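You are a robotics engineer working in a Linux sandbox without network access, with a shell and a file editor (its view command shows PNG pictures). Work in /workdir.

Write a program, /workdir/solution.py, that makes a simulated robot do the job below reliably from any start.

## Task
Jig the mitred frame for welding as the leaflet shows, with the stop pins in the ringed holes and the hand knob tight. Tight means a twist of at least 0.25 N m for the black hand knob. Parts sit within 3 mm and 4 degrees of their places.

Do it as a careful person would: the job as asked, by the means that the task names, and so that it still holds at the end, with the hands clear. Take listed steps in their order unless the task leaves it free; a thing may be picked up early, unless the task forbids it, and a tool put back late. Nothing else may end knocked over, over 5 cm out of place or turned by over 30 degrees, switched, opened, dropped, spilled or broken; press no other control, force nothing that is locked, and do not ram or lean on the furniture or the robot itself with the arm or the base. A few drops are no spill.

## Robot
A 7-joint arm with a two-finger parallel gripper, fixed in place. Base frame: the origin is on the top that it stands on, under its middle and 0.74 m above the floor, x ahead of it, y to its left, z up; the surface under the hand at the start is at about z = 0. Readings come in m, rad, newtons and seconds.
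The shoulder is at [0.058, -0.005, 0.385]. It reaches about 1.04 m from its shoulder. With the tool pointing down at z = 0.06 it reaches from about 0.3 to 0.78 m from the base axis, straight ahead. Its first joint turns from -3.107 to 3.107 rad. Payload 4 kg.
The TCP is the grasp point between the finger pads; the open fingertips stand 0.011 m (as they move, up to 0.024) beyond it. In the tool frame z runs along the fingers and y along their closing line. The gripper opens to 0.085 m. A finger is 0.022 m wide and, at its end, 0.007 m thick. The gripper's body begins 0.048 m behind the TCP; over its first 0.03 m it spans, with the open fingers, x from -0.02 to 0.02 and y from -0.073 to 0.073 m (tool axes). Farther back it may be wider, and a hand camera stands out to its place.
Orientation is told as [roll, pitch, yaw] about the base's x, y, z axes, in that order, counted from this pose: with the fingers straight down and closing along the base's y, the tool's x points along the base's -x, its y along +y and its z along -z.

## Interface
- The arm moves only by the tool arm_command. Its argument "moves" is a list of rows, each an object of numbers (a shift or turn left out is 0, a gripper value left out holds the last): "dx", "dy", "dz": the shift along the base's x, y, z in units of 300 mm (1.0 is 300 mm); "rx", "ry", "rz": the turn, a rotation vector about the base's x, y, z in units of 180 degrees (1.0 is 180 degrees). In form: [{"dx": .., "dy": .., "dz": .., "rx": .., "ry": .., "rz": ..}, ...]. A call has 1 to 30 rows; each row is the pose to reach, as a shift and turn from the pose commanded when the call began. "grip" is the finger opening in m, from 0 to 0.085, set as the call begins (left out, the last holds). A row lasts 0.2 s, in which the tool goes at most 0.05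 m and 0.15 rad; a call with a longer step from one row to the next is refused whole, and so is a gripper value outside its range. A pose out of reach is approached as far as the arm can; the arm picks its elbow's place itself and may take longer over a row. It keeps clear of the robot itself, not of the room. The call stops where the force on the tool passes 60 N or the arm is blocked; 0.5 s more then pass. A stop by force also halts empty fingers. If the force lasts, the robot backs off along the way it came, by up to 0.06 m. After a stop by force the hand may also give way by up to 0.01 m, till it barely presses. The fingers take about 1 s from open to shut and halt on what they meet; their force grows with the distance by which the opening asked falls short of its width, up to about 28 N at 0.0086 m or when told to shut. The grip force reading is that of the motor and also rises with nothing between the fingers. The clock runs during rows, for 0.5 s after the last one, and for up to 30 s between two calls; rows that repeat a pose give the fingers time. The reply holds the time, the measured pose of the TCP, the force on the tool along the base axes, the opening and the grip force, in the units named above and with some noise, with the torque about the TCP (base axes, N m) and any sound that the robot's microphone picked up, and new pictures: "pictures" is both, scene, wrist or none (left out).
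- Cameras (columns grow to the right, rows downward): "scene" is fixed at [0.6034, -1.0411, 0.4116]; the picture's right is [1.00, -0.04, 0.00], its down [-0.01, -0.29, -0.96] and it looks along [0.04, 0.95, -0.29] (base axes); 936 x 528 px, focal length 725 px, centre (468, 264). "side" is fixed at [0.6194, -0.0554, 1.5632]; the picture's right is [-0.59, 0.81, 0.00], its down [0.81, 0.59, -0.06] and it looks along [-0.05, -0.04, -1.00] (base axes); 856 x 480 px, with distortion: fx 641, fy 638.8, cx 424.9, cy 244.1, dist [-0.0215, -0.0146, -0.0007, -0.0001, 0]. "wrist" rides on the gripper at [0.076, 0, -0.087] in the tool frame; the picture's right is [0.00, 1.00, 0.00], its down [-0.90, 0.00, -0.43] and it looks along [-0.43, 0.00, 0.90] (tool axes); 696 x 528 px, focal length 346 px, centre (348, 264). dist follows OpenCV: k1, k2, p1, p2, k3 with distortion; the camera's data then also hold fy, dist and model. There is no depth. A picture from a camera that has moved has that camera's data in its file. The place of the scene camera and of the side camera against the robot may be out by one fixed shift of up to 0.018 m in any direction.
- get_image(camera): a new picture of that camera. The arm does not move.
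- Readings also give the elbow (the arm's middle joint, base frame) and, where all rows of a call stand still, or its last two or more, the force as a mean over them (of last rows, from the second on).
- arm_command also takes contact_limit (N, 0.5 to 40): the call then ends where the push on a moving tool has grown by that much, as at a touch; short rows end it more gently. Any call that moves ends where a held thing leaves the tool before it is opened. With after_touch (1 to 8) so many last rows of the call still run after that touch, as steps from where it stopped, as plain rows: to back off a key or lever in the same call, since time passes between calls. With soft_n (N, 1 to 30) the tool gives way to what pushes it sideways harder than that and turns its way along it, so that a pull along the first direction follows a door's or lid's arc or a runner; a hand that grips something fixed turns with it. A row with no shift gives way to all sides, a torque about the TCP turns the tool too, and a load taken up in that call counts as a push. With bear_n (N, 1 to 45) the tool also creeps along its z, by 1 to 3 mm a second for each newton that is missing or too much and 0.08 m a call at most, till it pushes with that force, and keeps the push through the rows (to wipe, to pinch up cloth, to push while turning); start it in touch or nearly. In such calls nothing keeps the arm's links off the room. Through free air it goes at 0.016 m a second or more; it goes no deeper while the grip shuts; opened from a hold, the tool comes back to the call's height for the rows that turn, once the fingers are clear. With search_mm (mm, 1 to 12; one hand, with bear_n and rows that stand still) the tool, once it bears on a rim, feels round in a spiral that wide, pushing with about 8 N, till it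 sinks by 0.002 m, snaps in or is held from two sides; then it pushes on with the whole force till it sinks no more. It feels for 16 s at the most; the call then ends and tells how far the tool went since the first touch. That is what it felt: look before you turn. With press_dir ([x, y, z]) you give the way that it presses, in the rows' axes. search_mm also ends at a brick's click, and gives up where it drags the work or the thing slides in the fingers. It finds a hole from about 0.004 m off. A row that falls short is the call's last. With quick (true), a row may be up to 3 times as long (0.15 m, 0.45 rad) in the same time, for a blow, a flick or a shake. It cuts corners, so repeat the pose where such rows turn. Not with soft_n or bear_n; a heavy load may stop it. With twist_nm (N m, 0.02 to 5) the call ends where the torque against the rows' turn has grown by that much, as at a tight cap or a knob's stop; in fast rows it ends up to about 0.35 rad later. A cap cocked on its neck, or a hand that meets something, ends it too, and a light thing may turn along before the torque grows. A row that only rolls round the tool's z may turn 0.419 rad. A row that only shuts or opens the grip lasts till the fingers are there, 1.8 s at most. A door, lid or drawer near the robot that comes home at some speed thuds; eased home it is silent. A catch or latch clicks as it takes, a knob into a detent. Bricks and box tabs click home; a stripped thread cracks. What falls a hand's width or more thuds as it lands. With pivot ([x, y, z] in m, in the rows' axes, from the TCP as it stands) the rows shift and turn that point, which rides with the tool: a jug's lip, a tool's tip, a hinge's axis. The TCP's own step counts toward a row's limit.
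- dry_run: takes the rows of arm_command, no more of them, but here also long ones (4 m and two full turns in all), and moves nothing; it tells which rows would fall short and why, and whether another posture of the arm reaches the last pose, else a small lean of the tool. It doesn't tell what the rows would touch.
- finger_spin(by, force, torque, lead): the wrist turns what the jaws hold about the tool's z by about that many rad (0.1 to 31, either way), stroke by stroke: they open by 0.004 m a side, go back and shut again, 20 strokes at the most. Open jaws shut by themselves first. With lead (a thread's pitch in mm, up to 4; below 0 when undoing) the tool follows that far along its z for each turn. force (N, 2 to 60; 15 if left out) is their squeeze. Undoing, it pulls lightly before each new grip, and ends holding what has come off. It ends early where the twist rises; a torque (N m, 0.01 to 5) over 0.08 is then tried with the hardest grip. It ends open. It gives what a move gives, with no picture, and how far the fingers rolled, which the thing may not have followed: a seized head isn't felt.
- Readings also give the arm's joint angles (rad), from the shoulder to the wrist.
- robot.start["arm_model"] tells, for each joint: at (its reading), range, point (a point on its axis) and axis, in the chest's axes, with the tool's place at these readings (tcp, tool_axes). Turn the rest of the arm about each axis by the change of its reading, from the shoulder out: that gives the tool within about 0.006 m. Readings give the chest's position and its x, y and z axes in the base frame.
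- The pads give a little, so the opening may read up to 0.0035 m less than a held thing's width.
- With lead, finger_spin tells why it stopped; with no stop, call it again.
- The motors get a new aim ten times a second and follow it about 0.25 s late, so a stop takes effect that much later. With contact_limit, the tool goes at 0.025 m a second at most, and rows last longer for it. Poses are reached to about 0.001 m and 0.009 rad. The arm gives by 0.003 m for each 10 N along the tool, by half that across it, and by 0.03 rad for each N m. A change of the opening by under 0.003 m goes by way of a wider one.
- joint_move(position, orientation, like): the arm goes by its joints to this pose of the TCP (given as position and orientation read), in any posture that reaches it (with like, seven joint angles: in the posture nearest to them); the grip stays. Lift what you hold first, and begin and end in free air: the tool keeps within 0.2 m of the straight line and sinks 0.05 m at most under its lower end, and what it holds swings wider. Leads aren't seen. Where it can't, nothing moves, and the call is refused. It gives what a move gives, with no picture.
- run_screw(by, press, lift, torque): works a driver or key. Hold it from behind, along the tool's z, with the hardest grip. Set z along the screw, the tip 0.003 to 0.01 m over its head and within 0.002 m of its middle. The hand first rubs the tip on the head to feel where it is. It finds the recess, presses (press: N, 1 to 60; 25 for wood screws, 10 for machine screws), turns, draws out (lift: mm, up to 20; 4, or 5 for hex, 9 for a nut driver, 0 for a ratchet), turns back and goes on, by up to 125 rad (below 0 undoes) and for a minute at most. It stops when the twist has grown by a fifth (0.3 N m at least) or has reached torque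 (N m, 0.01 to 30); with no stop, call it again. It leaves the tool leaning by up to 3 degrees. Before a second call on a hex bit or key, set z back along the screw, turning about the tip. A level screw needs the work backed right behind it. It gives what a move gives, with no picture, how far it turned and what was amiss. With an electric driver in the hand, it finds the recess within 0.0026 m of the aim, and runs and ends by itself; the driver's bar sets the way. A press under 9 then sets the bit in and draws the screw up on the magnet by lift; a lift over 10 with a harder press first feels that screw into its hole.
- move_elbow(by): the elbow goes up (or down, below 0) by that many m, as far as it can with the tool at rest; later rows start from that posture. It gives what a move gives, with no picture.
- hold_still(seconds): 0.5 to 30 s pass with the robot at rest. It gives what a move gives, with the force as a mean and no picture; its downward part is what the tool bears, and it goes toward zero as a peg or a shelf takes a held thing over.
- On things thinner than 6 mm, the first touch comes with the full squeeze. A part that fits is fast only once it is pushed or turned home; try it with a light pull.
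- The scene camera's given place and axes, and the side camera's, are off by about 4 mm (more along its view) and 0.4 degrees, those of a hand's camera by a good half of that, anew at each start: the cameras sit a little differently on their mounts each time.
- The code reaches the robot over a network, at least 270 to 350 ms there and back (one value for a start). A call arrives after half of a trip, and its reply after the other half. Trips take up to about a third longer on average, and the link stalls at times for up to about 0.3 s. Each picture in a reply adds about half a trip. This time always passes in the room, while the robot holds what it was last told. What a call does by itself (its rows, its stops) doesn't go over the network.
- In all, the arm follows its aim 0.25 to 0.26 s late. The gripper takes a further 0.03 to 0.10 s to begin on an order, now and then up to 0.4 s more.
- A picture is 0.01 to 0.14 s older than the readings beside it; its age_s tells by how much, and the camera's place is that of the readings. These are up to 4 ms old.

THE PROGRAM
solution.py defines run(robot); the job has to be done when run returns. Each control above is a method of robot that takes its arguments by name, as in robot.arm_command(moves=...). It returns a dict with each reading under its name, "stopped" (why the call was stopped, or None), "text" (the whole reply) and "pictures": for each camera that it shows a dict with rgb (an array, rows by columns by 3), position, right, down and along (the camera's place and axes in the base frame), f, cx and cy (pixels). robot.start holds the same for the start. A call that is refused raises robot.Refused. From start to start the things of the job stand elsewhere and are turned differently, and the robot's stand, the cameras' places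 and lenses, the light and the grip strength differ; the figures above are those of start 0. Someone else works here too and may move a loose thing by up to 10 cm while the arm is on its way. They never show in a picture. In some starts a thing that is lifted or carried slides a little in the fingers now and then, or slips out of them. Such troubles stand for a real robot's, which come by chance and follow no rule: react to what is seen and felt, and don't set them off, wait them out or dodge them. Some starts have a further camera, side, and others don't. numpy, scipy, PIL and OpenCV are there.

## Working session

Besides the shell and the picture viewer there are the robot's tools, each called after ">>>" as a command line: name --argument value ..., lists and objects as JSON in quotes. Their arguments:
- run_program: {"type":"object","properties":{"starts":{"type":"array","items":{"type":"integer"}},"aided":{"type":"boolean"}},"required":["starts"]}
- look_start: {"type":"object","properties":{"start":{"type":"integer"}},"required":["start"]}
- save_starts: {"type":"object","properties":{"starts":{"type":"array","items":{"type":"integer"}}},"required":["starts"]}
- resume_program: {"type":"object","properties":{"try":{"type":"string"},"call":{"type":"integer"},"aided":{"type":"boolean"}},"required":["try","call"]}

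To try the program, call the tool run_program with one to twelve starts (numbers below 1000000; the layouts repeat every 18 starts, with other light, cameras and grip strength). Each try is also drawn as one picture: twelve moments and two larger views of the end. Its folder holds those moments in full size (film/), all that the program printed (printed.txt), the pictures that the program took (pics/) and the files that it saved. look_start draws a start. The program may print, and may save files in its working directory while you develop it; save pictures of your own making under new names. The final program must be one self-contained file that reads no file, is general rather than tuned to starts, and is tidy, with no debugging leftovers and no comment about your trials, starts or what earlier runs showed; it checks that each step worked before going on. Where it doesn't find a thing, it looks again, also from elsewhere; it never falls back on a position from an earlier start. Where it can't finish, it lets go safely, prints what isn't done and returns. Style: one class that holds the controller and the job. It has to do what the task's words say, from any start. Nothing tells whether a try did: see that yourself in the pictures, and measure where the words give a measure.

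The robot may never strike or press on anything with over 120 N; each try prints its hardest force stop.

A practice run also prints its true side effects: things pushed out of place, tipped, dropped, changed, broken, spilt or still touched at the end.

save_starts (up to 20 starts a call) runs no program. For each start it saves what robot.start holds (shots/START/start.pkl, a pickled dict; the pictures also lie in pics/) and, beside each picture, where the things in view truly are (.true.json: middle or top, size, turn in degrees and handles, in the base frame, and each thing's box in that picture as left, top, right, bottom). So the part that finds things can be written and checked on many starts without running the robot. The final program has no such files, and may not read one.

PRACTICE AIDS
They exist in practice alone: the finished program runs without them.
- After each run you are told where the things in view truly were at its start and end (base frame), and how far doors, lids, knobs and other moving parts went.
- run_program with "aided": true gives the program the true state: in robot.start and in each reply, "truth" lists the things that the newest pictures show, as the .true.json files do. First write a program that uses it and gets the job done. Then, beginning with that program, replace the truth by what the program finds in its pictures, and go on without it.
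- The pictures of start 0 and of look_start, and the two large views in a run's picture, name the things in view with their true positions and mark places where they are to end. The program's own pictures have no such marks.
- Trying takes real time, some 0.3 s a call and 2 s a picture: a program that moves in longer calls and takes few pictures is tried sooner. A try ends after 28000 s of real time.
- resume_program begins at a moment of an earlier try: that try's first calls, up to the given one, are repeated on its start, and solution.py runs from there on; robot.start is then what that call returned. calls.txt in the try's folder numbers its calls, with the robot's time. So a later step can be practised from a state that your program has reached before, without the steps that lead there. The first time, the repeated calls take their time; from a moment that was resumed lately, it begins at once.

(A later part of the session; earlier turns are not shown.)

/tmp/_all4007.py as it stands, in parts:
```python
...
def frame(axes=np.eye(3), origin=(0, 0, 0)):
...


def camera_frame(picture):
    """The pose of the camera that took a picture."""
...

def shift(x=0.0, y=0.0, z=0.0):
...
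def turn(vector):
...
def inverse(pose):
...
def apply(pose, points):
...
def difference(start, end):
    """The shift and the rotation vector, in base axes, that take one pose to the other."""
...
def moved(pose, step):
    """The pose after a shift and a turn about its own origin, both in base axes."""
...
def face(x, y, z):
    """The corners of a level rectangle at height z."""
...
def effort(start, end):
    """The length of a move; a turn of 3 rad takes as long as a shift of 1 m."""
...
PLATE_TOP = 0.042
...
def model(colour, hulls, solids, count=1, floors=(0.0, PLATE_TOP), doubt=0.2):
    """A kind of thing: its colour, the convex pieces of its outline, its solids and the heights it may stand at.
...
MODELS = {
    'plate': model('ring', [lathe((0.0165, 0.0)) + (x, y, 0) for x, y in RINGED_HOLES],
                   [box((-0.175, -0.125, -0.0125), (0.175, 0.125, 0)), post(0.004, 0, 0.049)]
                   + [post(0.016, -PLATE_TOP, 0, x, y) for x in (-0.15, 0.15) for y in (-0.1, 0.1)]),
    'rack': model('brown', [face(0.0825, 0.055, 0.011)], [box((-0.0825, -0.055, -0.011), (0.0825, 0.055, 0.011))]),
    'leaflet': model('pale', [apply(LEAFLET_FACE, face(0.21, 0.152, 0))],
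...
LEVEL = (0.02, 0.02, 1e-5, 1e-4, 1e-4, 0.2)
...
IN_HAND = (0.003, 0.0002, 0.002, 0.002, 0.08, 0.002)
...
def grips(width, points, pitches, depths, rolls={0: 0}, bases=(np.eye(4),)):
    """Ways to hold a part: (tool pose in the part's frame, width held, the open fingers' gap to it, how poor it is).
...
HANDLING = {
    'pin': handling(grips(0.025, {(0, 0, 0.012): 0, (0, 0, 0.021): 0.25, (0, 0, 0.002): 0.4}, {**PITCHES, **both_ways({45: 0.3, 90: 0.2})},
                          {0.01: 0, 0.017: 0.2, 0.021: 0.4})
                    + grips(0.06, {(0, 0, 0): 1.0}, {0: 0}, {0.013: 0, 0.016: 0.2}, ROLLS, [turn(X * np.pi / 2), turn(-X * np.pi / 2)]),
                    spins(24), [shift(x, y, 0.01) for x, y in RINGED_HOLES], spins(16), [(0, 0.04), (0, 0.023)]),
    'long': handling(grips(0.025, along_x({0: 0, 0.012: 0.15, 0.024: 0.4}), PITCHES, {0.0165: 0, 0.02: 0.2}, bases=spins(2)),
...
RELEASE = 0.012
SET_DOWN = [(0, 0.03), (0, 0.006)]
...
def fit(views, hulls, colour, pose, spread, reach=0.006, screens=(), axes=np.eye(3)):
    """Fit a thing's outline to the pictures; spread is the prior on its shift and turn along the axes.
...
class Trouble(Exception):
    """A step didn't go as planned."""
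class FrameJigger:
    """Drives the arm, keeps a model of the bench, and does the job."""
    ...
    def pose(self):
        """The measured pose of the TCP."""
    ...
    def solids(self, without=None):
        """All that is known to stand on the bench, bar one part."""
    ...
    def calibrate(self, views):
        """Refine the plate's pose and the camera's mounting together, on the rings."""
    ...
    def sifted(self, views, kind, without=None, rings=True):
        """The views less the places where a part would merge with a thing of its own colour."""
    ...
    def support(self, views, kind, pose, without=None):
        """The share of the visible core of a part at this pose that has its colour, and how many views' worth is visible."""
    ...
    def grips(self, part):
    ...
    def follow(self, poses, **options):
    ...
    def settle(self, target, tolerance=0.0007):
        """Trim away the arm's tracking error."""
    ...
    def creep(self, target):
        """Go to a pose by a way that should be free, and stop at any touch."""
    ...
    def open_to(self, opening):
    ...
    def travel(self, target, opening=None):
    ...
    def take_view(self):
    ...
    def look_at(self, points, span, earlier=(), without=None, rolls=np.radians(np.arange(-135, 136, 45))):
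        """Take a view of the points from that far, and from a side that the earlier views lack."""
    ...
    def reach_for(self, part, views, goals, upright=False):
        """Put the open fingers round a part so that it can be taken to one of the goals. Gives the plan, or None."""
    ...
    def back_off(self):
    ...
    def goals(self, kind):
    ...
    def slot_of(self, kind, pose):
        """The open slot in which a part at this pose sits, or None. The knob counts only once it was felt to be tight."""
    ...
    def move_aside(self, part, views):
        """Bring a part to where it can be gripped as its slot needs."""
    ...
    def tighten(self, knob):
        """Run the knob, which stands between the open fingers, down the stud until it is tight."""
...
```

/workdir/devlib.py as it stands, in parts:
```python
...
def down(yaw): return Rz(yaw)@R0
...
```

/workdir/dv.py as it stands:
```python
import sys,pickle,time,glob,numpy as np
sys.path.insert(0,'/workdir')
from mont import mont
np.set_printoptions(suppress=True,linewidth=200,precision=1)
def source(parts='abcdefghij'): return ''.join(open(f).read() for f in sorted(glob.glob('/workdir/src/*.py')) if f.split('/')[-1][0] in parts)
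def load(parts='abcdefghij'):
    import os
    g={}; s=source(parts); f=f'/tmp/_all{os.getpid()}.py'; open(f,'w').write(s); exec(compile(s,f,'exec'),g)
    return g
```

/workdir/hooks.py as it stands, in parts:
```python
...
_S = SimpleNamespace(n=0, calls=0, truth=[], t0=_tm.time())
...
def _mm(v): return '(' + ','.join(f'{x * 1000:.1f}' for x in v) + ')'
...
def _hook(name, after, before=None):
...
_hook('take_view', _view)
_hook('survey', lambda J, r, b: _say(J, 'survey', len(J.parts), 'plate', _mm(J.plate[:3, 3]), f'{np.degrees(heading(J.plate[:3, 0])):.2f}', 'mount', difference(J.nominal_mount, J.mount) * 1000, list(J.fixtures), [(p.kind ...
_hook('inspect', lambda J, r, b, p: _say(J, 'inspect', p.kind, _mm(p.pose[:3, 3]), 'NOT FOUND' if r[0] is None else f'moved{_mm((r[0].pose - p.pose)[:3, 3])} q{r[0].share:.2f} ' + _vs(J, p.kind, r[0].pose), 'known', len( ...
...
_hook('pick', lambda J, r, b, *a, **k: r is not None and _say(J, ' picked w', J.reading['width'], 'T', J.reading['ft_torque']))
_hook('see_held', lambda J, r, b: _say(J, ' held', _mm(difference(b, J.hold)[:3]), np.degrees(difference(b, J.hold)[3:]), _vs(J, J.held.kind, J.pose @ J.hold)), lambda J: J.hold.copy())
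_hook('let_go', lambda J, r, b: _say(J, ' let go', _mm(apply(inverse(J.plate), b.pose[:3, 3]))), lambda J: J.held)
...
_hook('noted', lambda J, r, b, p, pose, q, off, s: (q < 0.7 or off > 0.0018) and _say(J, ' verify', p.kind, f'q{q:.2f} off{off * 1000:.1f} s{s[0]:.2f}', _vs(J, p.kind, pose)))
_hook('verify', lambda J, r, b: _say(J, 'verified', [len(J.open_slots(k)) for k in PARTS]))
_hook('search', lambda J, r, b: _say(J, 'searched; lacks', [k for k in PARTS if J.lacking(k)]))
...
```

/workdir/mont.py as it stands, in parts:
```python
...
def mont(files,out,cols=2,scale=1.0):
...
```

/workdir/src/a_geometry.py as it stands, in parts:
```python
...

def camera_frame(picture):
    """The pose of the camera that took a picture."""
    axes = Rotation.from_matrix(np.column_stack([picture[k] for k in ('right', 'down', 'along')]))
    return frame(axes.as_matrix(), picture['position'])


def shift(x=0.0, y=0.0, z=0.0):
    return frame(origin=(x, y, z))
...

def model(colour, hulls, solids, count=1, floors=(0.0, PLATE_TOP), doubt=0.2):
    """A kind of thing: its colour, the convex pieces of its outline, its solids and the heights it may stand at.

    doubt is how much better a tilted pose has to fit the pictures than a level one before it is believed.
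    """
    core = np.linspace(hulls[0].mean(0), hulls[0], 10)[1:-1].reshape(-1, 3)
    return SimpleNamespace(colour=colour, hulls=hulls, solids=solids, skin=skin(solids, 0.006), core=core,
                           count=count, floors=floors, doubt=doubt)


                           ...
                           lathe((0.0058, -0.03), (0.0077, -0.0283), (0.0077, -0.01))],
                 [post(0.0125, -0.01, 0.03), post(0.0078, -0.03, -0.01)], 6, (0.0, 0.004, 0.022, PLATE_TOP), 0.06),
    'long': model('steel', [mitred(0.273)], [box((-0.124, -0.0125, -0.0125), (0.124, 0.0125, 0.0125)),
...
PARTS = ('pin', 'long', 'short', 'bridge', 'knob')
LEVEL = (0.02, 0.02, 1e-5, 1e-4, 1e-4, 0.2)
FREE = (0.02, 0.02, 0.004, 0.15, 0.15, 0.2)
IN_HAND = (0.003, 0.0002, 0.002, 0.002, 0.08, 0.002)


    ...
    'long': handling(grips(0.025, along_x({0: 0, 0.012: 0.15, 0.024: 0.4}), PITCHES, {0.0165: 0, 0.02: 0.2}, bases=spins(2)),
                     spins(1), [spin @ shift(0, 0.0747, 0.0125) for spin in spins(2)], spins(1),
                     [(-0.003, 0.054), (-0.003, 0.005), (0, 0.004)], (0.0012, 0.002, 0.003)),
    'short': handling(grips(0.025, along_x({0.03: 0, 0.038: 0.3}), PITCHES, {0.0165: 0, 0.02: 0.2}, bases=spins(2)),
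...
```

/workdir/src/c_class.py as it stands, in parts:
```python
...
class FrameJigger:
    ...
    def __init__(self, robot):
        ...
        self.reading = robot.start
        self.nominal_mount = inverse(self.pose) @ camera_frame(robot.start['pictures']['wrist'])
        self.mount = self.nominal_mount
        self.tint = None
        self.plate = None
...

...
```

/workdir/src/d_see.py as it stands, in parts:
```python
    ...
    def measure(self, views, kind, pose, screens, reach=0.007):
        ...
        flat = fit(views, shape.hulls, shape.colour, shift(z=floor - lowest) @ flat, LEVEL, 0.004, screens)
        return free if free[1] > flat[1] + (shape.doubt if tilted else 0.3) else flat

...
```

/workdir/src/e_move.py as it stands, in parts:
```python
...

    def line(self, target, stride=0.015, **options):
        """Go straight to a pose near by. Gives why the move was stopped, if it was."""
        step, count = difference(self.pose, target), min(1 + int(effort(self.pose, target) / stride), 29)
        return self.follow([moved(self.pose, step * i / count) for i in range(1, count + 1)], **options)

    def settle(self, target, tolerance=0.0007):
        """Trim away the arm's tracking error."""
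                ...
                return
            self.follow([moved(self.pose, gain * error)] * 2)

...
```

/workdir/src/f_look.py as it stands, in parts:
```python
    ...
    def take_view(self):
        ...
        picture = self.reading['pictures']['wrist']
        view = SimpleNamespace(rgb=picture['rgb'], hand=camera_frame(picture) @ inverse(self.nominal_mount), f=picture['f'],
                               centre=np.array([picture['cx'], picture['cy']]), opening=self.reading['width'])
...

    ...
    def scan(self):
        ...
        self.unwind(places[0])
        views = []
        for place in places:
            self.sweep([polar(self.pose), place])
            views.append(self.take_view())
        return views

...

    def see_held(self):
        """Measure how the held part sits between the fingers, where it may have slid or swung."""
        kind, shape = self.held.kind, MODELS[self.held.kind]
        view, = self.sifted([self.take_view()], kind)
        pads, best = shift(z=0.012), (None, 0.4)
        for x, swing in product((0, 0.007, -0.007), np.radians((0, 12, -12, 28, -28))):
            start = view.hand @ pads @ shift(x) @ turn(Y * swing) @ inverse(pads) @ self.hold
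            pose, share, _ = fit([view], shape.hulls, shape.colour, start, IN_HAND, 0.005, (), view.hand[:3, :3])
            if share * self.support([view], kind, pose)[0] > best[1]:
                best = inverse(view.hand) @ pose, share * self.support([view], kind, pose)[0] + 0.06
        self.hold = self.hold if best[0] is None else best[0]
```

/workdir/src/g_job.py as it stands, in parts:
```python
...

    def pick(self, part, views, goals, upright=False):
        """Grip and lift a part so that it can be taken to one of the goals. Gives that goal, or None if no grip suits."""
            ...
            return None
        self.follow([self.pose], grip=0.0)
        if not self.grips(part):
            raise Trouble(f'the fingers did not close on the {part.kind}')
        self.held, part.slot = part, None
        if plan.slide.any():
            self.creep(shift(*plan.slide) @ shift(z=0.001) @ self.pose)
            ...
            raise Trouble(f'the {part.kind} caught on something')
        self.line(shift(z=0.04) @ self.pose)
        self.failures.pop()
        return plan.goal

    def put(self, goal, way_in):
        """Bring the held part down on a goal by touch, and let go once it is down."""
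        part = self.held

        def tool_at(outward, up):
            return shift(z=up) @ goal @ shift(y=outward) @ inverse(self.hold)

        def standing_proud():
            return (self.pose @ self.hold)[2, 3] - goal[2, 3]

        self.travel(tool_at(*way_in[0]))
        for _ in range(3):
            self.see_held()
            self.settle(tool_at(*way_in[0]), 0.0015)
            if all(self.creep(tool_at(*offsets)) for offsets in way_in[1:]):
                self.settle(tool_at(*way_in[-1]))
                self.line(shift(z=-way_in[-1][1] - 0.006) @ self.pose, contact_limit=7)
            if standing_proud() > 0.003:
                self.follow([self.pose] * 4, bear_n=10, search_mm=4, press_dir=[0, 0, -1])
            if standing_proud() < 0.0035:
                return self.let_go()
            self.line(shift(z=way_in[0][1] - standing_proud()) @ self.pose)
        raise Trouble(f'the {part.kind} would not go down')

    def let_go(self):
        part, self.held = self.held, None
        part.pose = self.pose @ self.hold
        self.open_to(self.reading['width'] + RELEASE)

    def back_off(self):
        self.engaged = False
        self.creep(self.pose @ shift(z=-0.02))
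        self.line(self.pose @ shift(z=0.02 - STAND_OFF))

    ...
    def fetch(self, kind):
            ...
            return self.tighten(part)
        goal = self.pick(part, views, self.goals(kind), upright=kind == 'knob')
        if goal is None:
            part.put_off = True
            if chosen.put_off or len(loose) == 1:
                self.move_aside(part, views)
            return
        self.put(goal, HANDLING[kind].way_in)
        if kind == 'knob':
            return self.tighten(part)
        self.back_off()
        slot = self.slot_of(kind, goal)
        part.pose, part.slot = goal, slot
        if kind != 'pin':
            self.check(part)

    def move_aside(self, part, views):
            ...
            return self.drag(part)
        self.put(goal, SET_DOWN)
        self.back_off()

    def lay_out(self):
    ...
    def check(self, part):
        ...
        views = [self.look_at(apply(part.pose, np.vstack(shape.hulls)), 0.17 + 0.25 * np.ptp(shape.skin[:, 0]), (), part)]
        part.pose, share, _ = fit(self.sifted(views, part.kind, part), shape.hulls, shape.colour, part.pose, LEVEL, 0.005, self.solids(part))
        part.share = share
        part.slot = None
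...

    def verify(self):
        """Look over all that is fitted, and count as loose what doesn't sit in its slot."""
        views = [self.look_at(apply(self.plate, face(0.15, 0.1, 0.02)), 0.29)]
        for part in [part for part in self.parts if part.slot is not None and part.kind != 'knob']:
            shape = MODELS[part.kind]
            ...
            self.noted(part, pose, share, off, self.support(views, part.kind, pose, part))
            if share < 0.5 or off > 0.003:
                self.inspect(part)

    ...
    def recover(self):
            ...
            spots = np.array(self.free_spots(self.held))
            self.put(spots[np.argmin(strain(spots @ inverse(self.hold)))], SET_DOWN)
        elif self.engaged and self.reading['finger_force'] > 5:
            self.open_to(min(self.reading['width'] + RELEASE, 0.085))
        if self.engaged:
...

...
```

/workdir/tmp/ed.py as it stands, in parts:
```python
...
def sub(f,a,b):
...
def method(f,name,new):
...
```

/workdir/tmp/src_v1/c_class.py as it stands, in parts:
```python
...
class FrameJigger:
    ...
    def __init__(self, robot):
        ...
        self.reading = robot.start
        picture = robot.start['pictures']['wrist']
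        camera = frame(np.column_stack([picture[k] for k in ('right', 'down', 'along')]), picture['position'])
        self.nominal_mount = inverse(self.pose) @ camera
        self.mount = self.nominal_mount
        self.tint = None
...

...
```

```bash
cd /workdir; cat > tmp/e6.py <<'E'
from ed import *
sub(F,"hand=camera_frame(picture) @ inverse(self.nominal_mount), f=","hand=self.pose, f=")
sub(A,'''def camera_frame(picture):
    """The pose of the camera that took a picture."""
    axes = Rotation.from_matrix(np.column_stack([picture[k] for k in ('right', 'down', 'along')]))
    return frame(axes.as_matrix(), picture['position'])


''','')
sub(C,"""        self.nominal_mount = inverse(self.pose) @ camera_frame(robot.start['pictures']['wrist'])
        self.mount = self.nominal_mount
""","""        picture = robot.start['pictures']['wrist']
        axes = Rotation.from_matrix(np.column_stack([picture[k] for k in ('right', 'down', 'along')]))
        self.mount = inverse(self.pose) @ frame(axes.as_matrix(), picture['position'])
""")
sub(H,"difference(J.nominal_mount, J.mount) * 1000","J.mount[:3, 3] * 1000")
E
(cd tmp; python3 e6.py)
cat >> tmp/vw.py <<'E'
def recal(G,r):
    """Plate and mount as the reading-based calibration gives them."""
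    S=stream(r); J=state(G,S[14]); V=[view(G,r,it,J) for it in S[:14]]
    for v,it in zip(V,S): v.hand=state(G,it).pose; v.eye=v.hand@J.mount
    J.calibrate(V); J.calibrate(V); return J.plate,J.mount,J.table,J.fixtures['plate']
def both(G,r,it,cal=None):
    J=state(G,it)
    if cal: J.plate,J.mount,J.table,J.fixtures['plate']=cal
    v=view(G,r,it,J); v.hand=J.pose; v.eye=v.hand@J.mount
    return J,v
def true_pose(G,it,kind,pose):
    t=min([t for t in it[5] if kind in t['name']],key=lambda t:np.linalg.norm(t['centre']-pose[:3,3]))
    return t
E
cat > tmp/t1.py <<'E'
from vw import *
from mont import mont
G=dv.load(); globals().update(G)
ims=[]
for r,ns in (('012_start21',(50,87,53,104)),('012_start22',(43,44))):
    cal=recal(G,r); S=stream(r)
    for n in ns:
        it=S[n-1]; J,v=both(G,r,it,cal)
        if J.held: p=J.pose@J.hold
        else:
            t=true_pose(G,it,'long',J.plate); p=shift(*t['centre'][:2],0.0545)@turn(Z*np.radians(t['yaw']))
        ims.append(draw(G,v,[(MODELS['long'].hulls,p,(255,0,255))],1))
mont(ims,'tmp/m.jpg',3,0.92)
E
python3 tmp/t1.py
```

```text
(no output)
```

View /workdir/tmp/m.jpg

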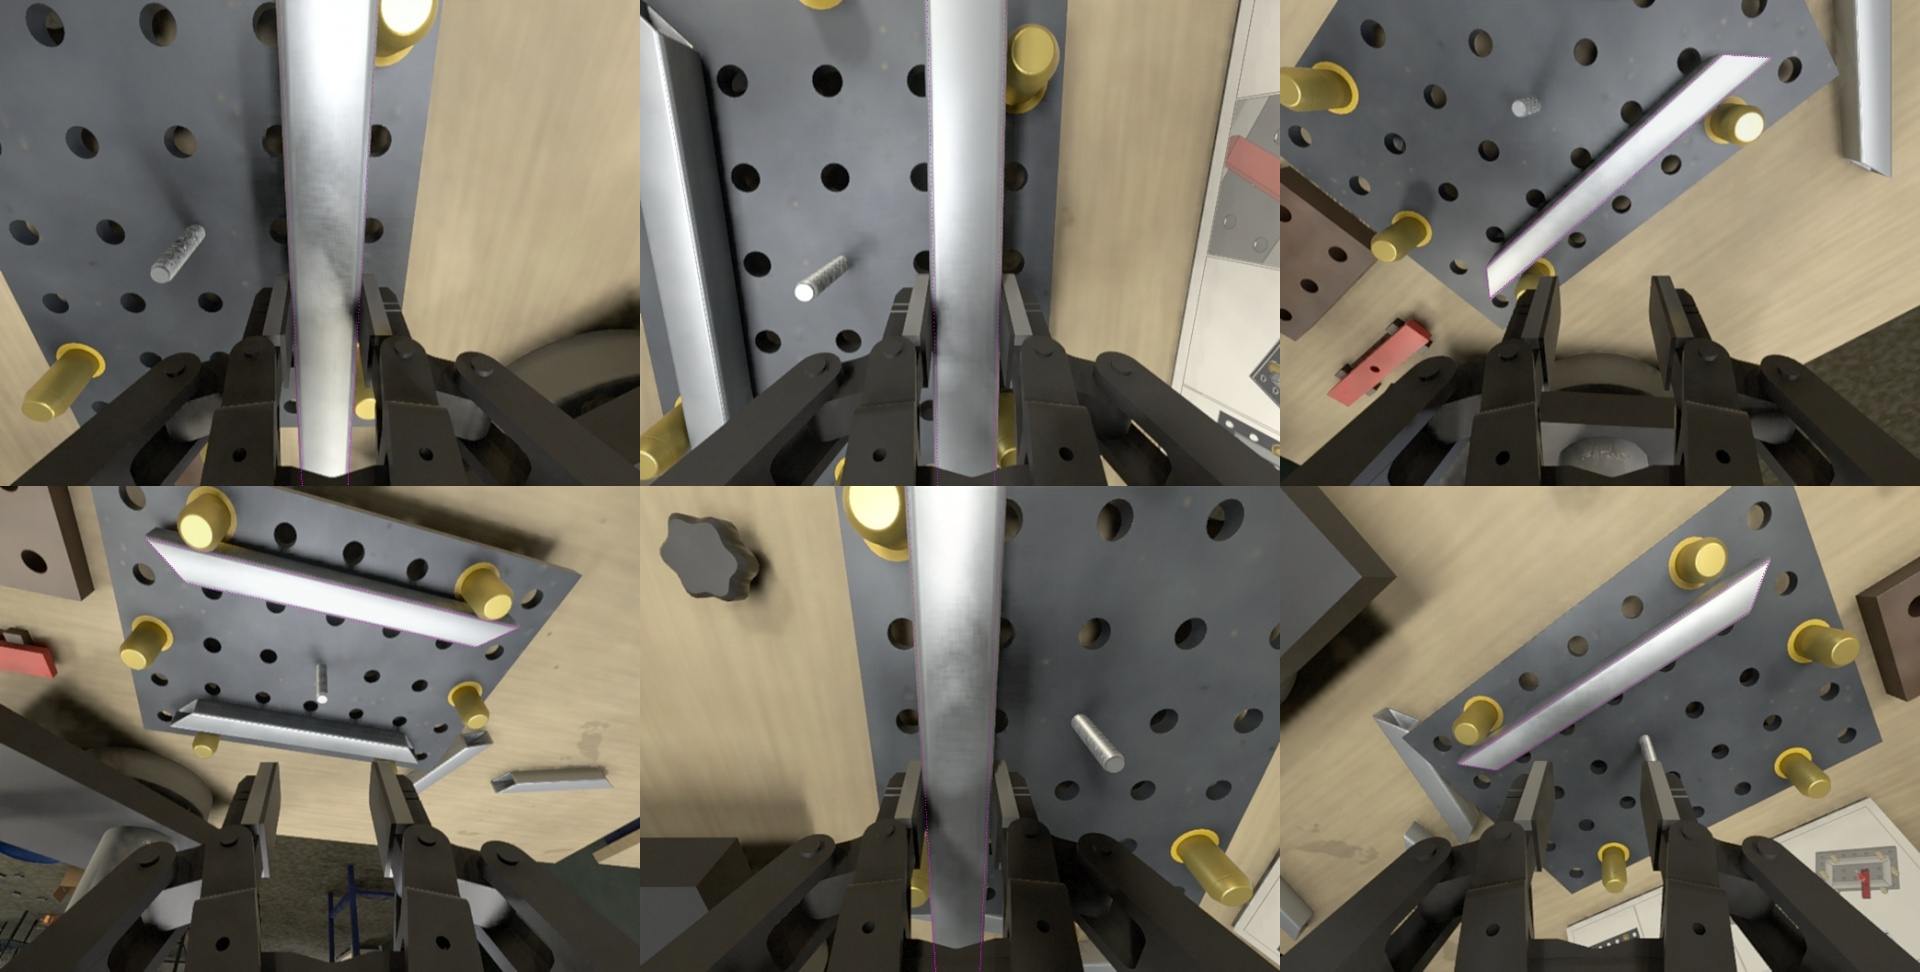

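```bash
cd /workdir; cat > tmp/e7.py <<'E'
from ed import *
method(E_,'line','''
    def line(self, target, stride=0.015, **options):
        """Go straight to a pose near by. Gives why the move was stopped, if it was."""
        step, count = difference(self.pose, target), min(1 + int(effort(self.pose, target) / stride), 29)
        return self.follow([moved(self.pose, step * min(i / count, 1)) for i in range(1, max(count, 2) + 1)], **options)
''')
sub(E_,"self.follow([moved(self.pose, gain * error)] * 2)","self.line(moved(self.pose, gain * error))")
sub(A,'''def model(colour, hulls, solids, count=1, floors=(0.0, PLATE_TOP), doubt=0.2):
    """A kind of thing: its colour, the convex pieces of its outline, its solids and the heights it may stand at.

    doubt is how much better a tilted pose has to fit the pictures than a level one before it is believed.
    """
''','''def model(colour, hulls, solids, count=1, floors=(0.0, PLATE_TOP)):
    """A kind of thing: its colour, the convex pieces of its outline, its solids and the heights it may stand at."""
''')
sub(A,"count=count, floors=floors, doubt=doubt)","count=count, floors=floors)")
sub(A,"(0.0, 0.004, 0.022, PLATE_TOP), 0.06)","(0.0, 0.004, 0.022, PLATE_TOP))")
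sub(D,"return free if free[1] > flat[1] + (shape.doubt if tilted else 0.3) else flat","return free if flat[1] < 0.7 and free[1] > flat[1] + (0.15 if tilted else 0.3) else flat")
method(F,'see_held','''
    def see_held(self):
        """Measure whether the held part has slid or swung between the fingers.

        From so near, a tube's rounded edges add to its width, which therefore tells little of its depth.
        """
        kind, shape = self.held.kind, MODELS[self.held.kind]
        view, = self.sifted([self.take_view()], kind)
        pads, tube = shift(z=0.012), kind in TUBES
        hulls = [apply(inverse(pads) @ self.hold, hull * (1, 1.05 if tube else 1, 1)) for hull in shape.hulls]
        best, merit = None, 0.4
        for x, swing in product((0, 0.007, -0.007), np.radians((0, 12, -12, 28, -28))):
            start = self.pose @ pads @ shift(x) @ turn(Y * swing)
            pose, share, _ = fit([view], hulls, shape.colour, start, TUBE_IN_HAND if tube else IN_HAND, 0.005, (), self.pose[:3, :3])
            share *= self.support([view], kind, pose @ inverse(pads) @ self.hold)[0]
            if share > merit:
                best, merit = inverse(self.pose) @ pose, share + 0.1
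        self.noted2(best, merit)
        if best is not None and np.any(np.abs(difference(pads, best)[[0, 2, 4]]) > (0.0015, 0.002, 0.05)):
            self.hold = best @ inverse(pads) @ self.hold

    def noted2(self, *a):
        pass
''')
sub(A,"IN_HAND = (0.003, 0.0002, 0.002, 0.002, 0.08, 0.002)","IN_HAND = (0.003, 0.0002, 0.002, 0.002, 0.08, 0.002)\nTUBE_IN_HAND = (0.003, 0.0002, 0.00003, 0.0002, 0.08, 0.002)")
sub(A,"LEVEL = (","TUBES = ('long', 'short')\nLEVEL = (")
sub(H,"_hook('verify',","_hook('noted2', lambda J, r, b, p, q: setattr(_S, 'held', 'none' if p is None else f'saw{_mm(difference(shift(z=0.012), p)[[0, 2]])} {np.degrees(difference(shift(z=0.012), p)[4]):.1f}deg q{q - 0.1:.2f}'))\n_hook('verify',")
sub(H,"' held', _mm(difference(b, J.hold)[:3]), np.degrees(difference(b, J.hold)[3:]),","' held', _S.held, 'kept' if np.allclose(b, J.hold) else 'UPDATED',")
sub(G,"""        self.follow([self.pose], grip=0.0)
        if not self.grips(part):
            raise Trouble(f'the fingers did not close on the {part.kind}')
        self.held, part.slot = part, None
""","""        self.take_hold(part)
""")
sub(G,"""    def pick(self""",'''    def take_hold(self, part):
        self.follow([self.pose], grip=0.0)
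        if not self.grips(part):
            raise Trouble(f'the fingers did not close on the {part.kind}')
        self.failures.pop()
        self.held, part.slot = part, None

    def pick(self''')
sub(G,"""        self.line(shift(z=0.04) @ self.pose)
        self.failures.pop()
""","""        self.line(shift(z=0.04) @ self.pose)
""")
method(G,'put','''
    def put(self, goal, way_in):
        """Bring the held part down on a goal by touch."""
        sag = 0.008 if self.held.kind in TUBES else 0.0035

        def tool_at(outward, up):
            return shift(z=up) @ goal @ shift(y=outward) @ inverse(self.hold)

        def standing_proud():
            return (self.pose @ self.hold)[2, 3] - goal[2, 3]

        self.travel(tool_at(*way_in[0]))
        for _ in range(3):
            self.see_held()
            self.settle(tool_at(*way_in[0]), 0.0015)
            if all(self.creep(tool_at(*offsets)) for offsets in way_in[1:]):
                self.settle(tool_at(*way_in[-1]))
                self.line(shift(z=-way_in[-1][1] - 0.007) @ self.pose, contact_limit=7)
            if standing_proud() > sag:
                self.follow([self.pose] * 4, bear_n=10, search_mm=4, press_dir=[0, 0, -1])
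            if standing_proud() < sag:
                return
            self.line(shift(z=way_in[0][1] - standing_proud()) @ self.pose)
        raise Trouble(f'the {self.held.kind} would not go down')

    def nudge(self, part, views, goal):
        """Slide a tube that lies almost in its slot the rest of the way. Gives whether it could be gripped."""
        if self.reach_for(part, views, [goal]) is None:
            return False
        self.take_hold(part)
        self.settle(goal @ shift(y=-0.0005, z=0.0005) @ inverse(self.hold), 0.0005)
        return True
''')
method(G,'let_go','''
    def let_go(self):
        """Open the fingers on a part that is down."""
        part, self.held = self.held, None
        part.pose = self.pose @ self.hold
        self.open_to(self.reading['width'] + RELEASE)
''')
sub(G,"""        self.put(goal, SET_DOWN)
        self.back_off()""","""        self.put(goal, SET_DOWN)
        self.let_go()
        self.back_off()""")
sub(G,"""inverse(self.hold)))], SET_DOWN)
""","""inverse(self.hold)))], SET_DOWN)
            self.let_go()
""")
sub(G,"""        goal = self.pick(part, views, self.goals(kind), upright=kind == 'knob')
        if goal is None:
            part.put_off = True
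            if chosen.put_off or len(loose) == 1:
                self.move_aside(part, views)
            return
        self.put(goal, HANDLING[kind].way_in)
        if kind == 'knob':
            return self.tighten(part)
        self.back_off()
        slot = self.slot_of(kind, goal)
        part.pose, part.slot = goal, slot
""","""        goal = min(self.goals(kind), key=lambda goal: effort(part.pose, goal))
        if not (kind in TUBES and effort(part.pose, goal) < 0.012 and self.nudge(part, views, goal)):
            goal = self.pick(part, views, self.goals(kind), upright=kind == 'knob')
            if goal is None:
                part.put_off = True
                if chosen.put_off or len(loose) == 1:
                    self.move_aside(part, views)
                return
            self.put(goal, HANDLING[kind].way_in)
        if kind == 'long':
            self.line(shift(*0.004 * goal[:3, 1]) @ self.pose, contact_limit=6)
        self.let_go()
        if kind == 'knob':
            return self.tighten(part)
        self.back_off()
        part.pose, part.slot = goal, self.slot_of(kind, goal)
""")
sub(G,"""            pose, share, _ = fit(self.sifted(views, part.kind, part), shape.hulls, shape.colour, part.pose, LEVEL, 0.005, self.solids(part))
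            off""","""            pose, share, seen = fit(self.sifted(views, part.kind, part), shape.hulls, shape.colour, part.pose, LEVEL, 0.005, self.solids(part))
            off""")
sub(G,"            if share < 0.5 or off > 0.003:","            if seen > 0.15 and (share < 0.5 or off > 0.003):")
sub(G,"""        views = [self.look_at(apply(self.plate, face(0.15, 0.1, 0.02)), 0.29)]
""","""        views = []
        for _ in range(2):
            views.append(self.look_at(apply(self.plate, face(0.15, 0.1, 0.02)), 0.29, views))
""")
sub(A,"[(-0.003, 0.054), (-0.003, 0.005), (0, 0.004)], (0.0012, 0.002, 0.003))","[(-0.003, 0.054), (-0.002, 0.005)], (0.0011, 0.0017, 0.003))")
sub(A,"shift(0, 0.0747, 0.0125)","shift(0, 0.075, 0.0125)")
E
(cd tmp; python3 e7.py); cat > tmp/t2.py <<'E'
from vw import *
G=dv.load(); globals().update(G)
FrameJigger.noted2=lambda J,p,q: print('   saw',None if p is None else (difference(shift(z=0.012), p)[[0,2]]*1000, round(np.degrees(difference(shift(z=0.012), p)[4]),1)),round(q-0.1,2),end=' ')
for r in sys.argv[1:]:
    cal=recal(G,r); S=stream(r); last=None
    for it in S[14:]:
        J=state(G,it); was,last=last,J.held
        if J.held and not was:
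            J,v=both(G,r,it,cal); J.take_view=lambda:v
            t=true_pose(G,it,J.held.kind,J.pose@J.hold)
            print(r,it[0],J.held.kind,'geom err',((J.pose@J.hold)[:3,3]-t['centre'])@J.pose[:3,:3]*1000,'tilt',t['tilt'],end=''); J.see_held(); print()
E
python3 tmp/t2.py 012_start21 012_start22
```

```text
012_start21 18 pin geom err [-0.7 -0.4  0.3] tilt 1   saw (array([0.3, 0.9]), np.float64(-1.0)) 1.0 
012_start21 22 pin geom err [-0.4  0.1 -0.3] tilt 1   saw (array([0.8, 0.9]), np.float64(-0.3)) 1.0 
012_start21 26 pin geom err [-0.3  0.4 -0.3] tilt 1   saw (array([1.1, 0.4]), np.float64(-0.3)) 0.96 
012_start21 30 pin geom err [-0.3  0.3 -0.5] tilt 0   saw (array([0.5, 0.9]), np.float64(-1.3)) 1.0 
012_start21 34 pin geom err [ 1.2 -0.  -0.4] tilt 0   saw (array([-0.3,  0.3]), np.float64(-0.6)) 0.98 
012_start21 38 pin geom err [-1.9  0.1  0.2] tilt 0   saw (array([ 1.4, -0. ]), np.float64(0.3)) 0.97 
012_start21 50 long geom err [ 0.2  0.7 -2.6] tilt 0   saw (array([-0.2,  0. ]), np.float64(-0.7)) 0.88 
012_start21 57 long geom err [-1.3  0.  -0.2] tilt 1   saw (array([-0., -0.]), np.float64(0.6)) 0.88 
012_start21 63 long geom err [0.4 0.3 0.4] tilt 0   saw (array([-0.5, -0. ]), np.float64(1.3)) 0.87 
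012_start21 68 long geom err [-1.6 -0.2 -0.4] tilt 1   saw (array([-0.2, -0. ]), np.float64(1.0)) 0.88 
012_start21 76 long geom err [-0.1 -0.4 -0.6] tilt 1   saw (array([-0.2, -0. ]), np.float64(1.1)) 0.85 
012_start21 81 long geom err [-0.4 -0.6 -0.4] tilt 0   saw (array([-0.4, -0. ]), np.float64(1.3)) 0.89 
012_start21 87 long geom err [-0.1  0.5  0.1] tilt 0   saw (array([-4.8,  0. ]), np.float64(-3.2)) 0.88 
012_start21 92 long geom err [-1.5 -0.2 -0.2] tilt 0   saw (array([-0.1, -0. ]), np.float64(1.0)) 0.85 
012_start21 97 long geom err [-1.4  0.2 -0.2] tilt 0   saw (array([-0.2, -0. ]), np.float64(1.2)) 0.84 
012_start21 102 long geom err [-2.2 -0.2  0.4] tilt 0   saw (array([-0.1, -0. ]), np.float64(1.4)) 0.81 
012_start21 125 pin geom err [-4.8 -2.1  3. ] tilt 9   saw (array([-0.3,  0.7]), np.float64(-3.1)) 0.67 
012_start21 131 pin geom err [ 1.5 -0.   0.2] tilt 90   saw (array([-1.3,  0.3]), np.float64(0.7)) 1.0 
012_start22 18 pin geom err [-1.7 -0.3  0.1] tilt 0   saw (array([0.4, 0.3]), np.float64(0.4)) 0.99 
012_start22 22 pin geom err [-0.6  0.7 -0.6] tilt 1   saw (array([-0. ,  0.1]), np.float64(0.2)) 0.91 
012_start22 26 pin geom err [ 0.1 -0.2 -0.9] tilt 1   saw (array([-0.3,  0.5]), np.float64(-0.9)) 0.75 
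012_start22 30 pin geom err [-0.6 -0.3  0.4] tilt 0   saw (array([-0.3, -0.1]), np.float64(-0.0)) 0.86 
012_start22 34 pin geom err [-0.9 -0.5 -0.2] tilt 0   saw (array([-0.4,  0.2]), np.float64(0.0)) 0.7 
012_start22 38 pin geom err [-0.9 -0.3 -0.1] tilt 1   saw (array([0.6, 0.7]), np.float64(0.9)) 0.98 
012_start22 43 long geom err [0.2 0.4 0.1] tilt 0   saw (array([-0.8, -0. ]), np.float64(1.7)) 0.6 
012_start22 48 long geom err [-2.5 -0.2  0. ] tilt 0   saw (array([-0.8, -0. ]), np.float64(2.0)) 0.59 
```

```bash
cd /workdir; ls; wc -l src/*; cat build.py; cat hooks.py 2>/dev/null || cat src/hooks.py
```

```text
__pycache__
build.py
devlib.py
dv.py
exp1.py
hooks.py
mont.py
montage.py
pics
runs
shots
solution.py
src
start0
tmp
truth.py
  355 src/a_geometry.py
  223 src/b_vision.py
   32 src/c_class.py
  184 src/d_see.py
  137 src/e_move.py
  126 src/f_look.py
  374 src/g_job.py
 1431 total
import sys,dv
s=dv.source()
if 'final' not in sys.argv: s+=open('hooks.py').read()
for extra in sys.argv[1:]:
    if extra.endswith('.py'): s+=open(extra).read()
    if ':' in extra:
        run,call=extra.split(':')
        s+=f'''
def _resume(J):
    f = open('/workdir/runs/{run}/steps.pkl', 'rb')
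    while True:
        calls, t, state = _pk.load(f)
        if calls == {call}: break
    vars(J).update(state); _S.calls += calls; _LIMIT.time += t
FrameJigger.survey = lambda J: None
FrameJigger.lay_out = lambda J: None
_init0 = FrameJigger.__init__
def _init1(J, robot):
    if 'wrist' not in (robot.start.get('pictures') or {{}}):
        robot.start = robot.arm_command(moves=[{{}}], pictures='wrist')
    _init0(J, robot); _resume(J)
FrameJigger.__init__ = _init1
'''
open('solution.py','w').write(s); compile(s,'solution.py','exec'); print(len(dv.source().splitlines()),'lines')


# ======== development hooks (not part of the final program)
import pickle as _pk, time as _tm, copy as _cp, traceback as _tb
np.set_printoptions(suppress=True, linewidth=250, precision=1)
_f = open('dev.txt', 'w', buffering=1)
_S = SimpleNamespace(n=0, calls=0, truth=[], t0=_tm.time())
def _say(J, *a): print(f"[{J.reading['time_s']:6.1f} c{_S.calls} v{_S.n}]", *a, file=_f)
def _mm(v): return '(' + ','.join(f'{x * 1000:.1f}' for x in v) + ')'
def _vs(J, kind, pose):
    T = [t for t in _S.truth if kind in t['name'].split()]
    if not T: return ''
    t = min(T, key=lambda t: np.linalg.norm(t['centre'] - pose[:3, 3]))
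    return (f"err{_mm(pose[:3, 3] - t['centre'])} tilt {np.degrees(np.arccos(np.clip(pose[2, 2], -1, 1))):.0f}/{t['tilt']}"
            + (f" dyaw {(np.degrees(heading(pose[:3, 0])) - t['yaw'] + 90) % 180 - 90:.1f}" if kind in ('long', 'short', 'bridge') else ''))
class _Robot:
    def __init__(s, r): s._r, s.start, s.Refused = r, r.start, r.Refused
    def __getattr__(s, n):
        def g(**kw):
            _S.calls += 1
            r = getattr(s._r, n)(**kw)
            if r.get('pictures') and 'truth' in r: _S.truth = r['truth']
            if n == 'dry_run' and 'would fall short' in r: print('      dry:', r['would fall short'][:170], file=_f)
            elif n != 'dry_run' and (r['stopped'] or any(k.startswith('out of') for k in r)):
                print(f'      c{_S.calls} {n}', {k: v for k, v in kw.items() if k != 'moves'}, str(r['stopped'] or [r[k] for k in r if k.startswith('out of')])[:90], 'F', r['contact_force'], 'w', r['width'], file=_f)
            return r
        return g
def _hook(name, after, before=None):
    f = getattr(FrameJigger, name)
    def g(J, *a, **k):
        b = before(J, *a, **k) if before else None
        r = f(J, *a, **k)
        after(J, r, b, *a, **k)
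        return r
    setattr(FrameJigger, name, g)
def _view(J, v, b):
    _S.n += 1
    st = {k: x for k, x in vars(J).items() if k not in ('robot', 'reading')}
    with open('views.pkl', 'ab') as f:
        _pk.dump((_S.n, _S.calls, {k: getattr(v, k) for k in ('hand', 'f', 'centre', 'opening')}, cv2.imencode('.png', v.rgb)[1] if False else None, st, _S.truth,
                  {k: x for k, x in J.reading.items() if k not in ('pictures', 'truth', 'text')}), f)
_hook('take_view', _view)
_hook('survey', lambda J, r, b: _say(J, 'survey', len(J.parts), 'plate', _mm(J.plate[:3, 3]), f'{np.degrees(heading(J.plate[:3, 0])):.2f}', 'mount', J.mount[:3, 3] * 1000, list(J.fixtures), [(p.kind, round(float(p.share), 2)) for p in J.parts if p.share < 0.6], 'lacks', [k for k in PARTS if J.lacking(k)]))
_hook('inspect', lambda J, r, b, p: _say(J, 'inspect', p.kind, _mm(p.pose[:3, 3]), 'NOT FOUND' if r[0] is None else f'moved{_mm((r[0].pose - p.pose)[:3, 3])} q{r[0].share:.2f} ' + _vs(J, p.kind, r[0].pose), 'known', len(J.parts)))
_hook('plan', lambda J, r, b, p, g, u=False: _say(J, ' plan', p.kind, 'None' if r is None else f'lean{np.degrees(np.arccos(-r.tool[2, 2].clip(-1, 1))):.0f} roll{np.degrees(polar(r.tool)[5]):.0f} grip{_mm((inverse(r.start) @ r.tool)[:3, 3])} open{r.opening * 1000:.0f} slide{np.linalg.norm(r.slide) * 1000:.0f} goal{_mm(apply(inverse(J.plate), r.goal[:3, 3]))}', _vs(J, p.kind, p.pose)))
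_hook('pick', lambda J, r, b, *a, **k: r is not None and _say(J, ' picked w', J.reading['width'], 'T', J.reading['ft_torque']))
_hook('see_held', lambda J, r, b: _say(J, ' held', _S.held, 'kept' if np.allclose(b, J.hold) else 'UPDATED', _vs(J, J.held.kind, J.pose @ J.hold)), lambda J: J.hold.copy())
_hook('let_go', lambda J, r, b: _say(J, ' let go', _mm(apply(inverse(J.plate), b.pose[:3, 3]))), lambda J: J.held)
_hook('check', lambda J, r, b, p: _say(J, ' check', p.kind, 'OK' if p.slot is not None else 'BAD', _mm((inverse(b) @ p.pose)[:3, 3]), f'q{p.share:.2f}', _vs(J, p.kind, p.pose)), lambda J, p: p.pose.copy())
_hook('noted', lambda J, r, b, p, pose, q, off, s: (q < 0.7 or off > 0.0018) and _say(J, ' verify', p.kind, f'q{q:.2f} off{off * 1000:.1f} s{s[0]:.2f}', _vs(J, p.kind, pose)))
_hook('noted2', lambda J, r, b, p, q: setattr(_S, 'held', 'none' if p is None else f'saw{_mm(difference(shift(z=0.012), p)[[0, 2]])} {np.degrees(difference(shift(z=0.012), p)[4]):.1f}deg q{q - 0.1:.2f}'))
_hook('verify', lambda J, r, b: _say(J, 'verified', [len(J.open_slots(k)) for k in PARTS]))
_hook('search', lambda J, r, b: _say(J, 'searched; lacks', [k for k in PARTS if J.lacking(k)]))
_hook('unwind', lambda J, r, b, p: _say(J, ' unwound', b), lambda J, p: J.reading['joint angles'])
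class _Abort(Exception): pass
_LIMIT = SimpleNamespace(troubles=5, time=1500, seen=0)
def _guard(J):
    if _LIMIT.seen > _LIMIT.troubles or J.reading['time_s'] > _LIMIT.time: raise _Abort('dev abort')
    with open('steps.pkl', 'ab') as f:
        _pk.dump((_S.calls, J.reading['time_s'], {k: x for k, x in vars(J).items() if k not in ('robot', 'reading')}), f)
_hook('recover', lambda J, r, b: None, _guard)
_hook('drag', lambda J, r, b, p: _say(J, ' dragged', p.kind, _mm((p.pose - b)[:3, 3])), lambda J, p: p.pose.copy())
_hook('tighten', lambda J, r, b, p: _say(J, ' tightened', _mm(apply(inverse(J.plate), p.pose[:3, 3])), J.reading['stopped']))
_init = Trouble.__init__
def _trouble(self, *a):
    _LIMIT.seen += 1; _init(self, *a); print('   TROUBLE', *a, f'c{_S.calls}', file=_f)
Trouble.__init__ = _trouble
_run = run
def run(robot):
    try: _run(_Robot(robot))
    except Exception:
        print(_tb.format_exc(), file=_f); print('EXC', _tb.format_exc().splitlines()[-1])
    print('real', round(_tm.time() - _S.t0), 'cpu', round(_tm.process_time()), 'calls', _S.calls, 'views', _S.n, file=_f)
```

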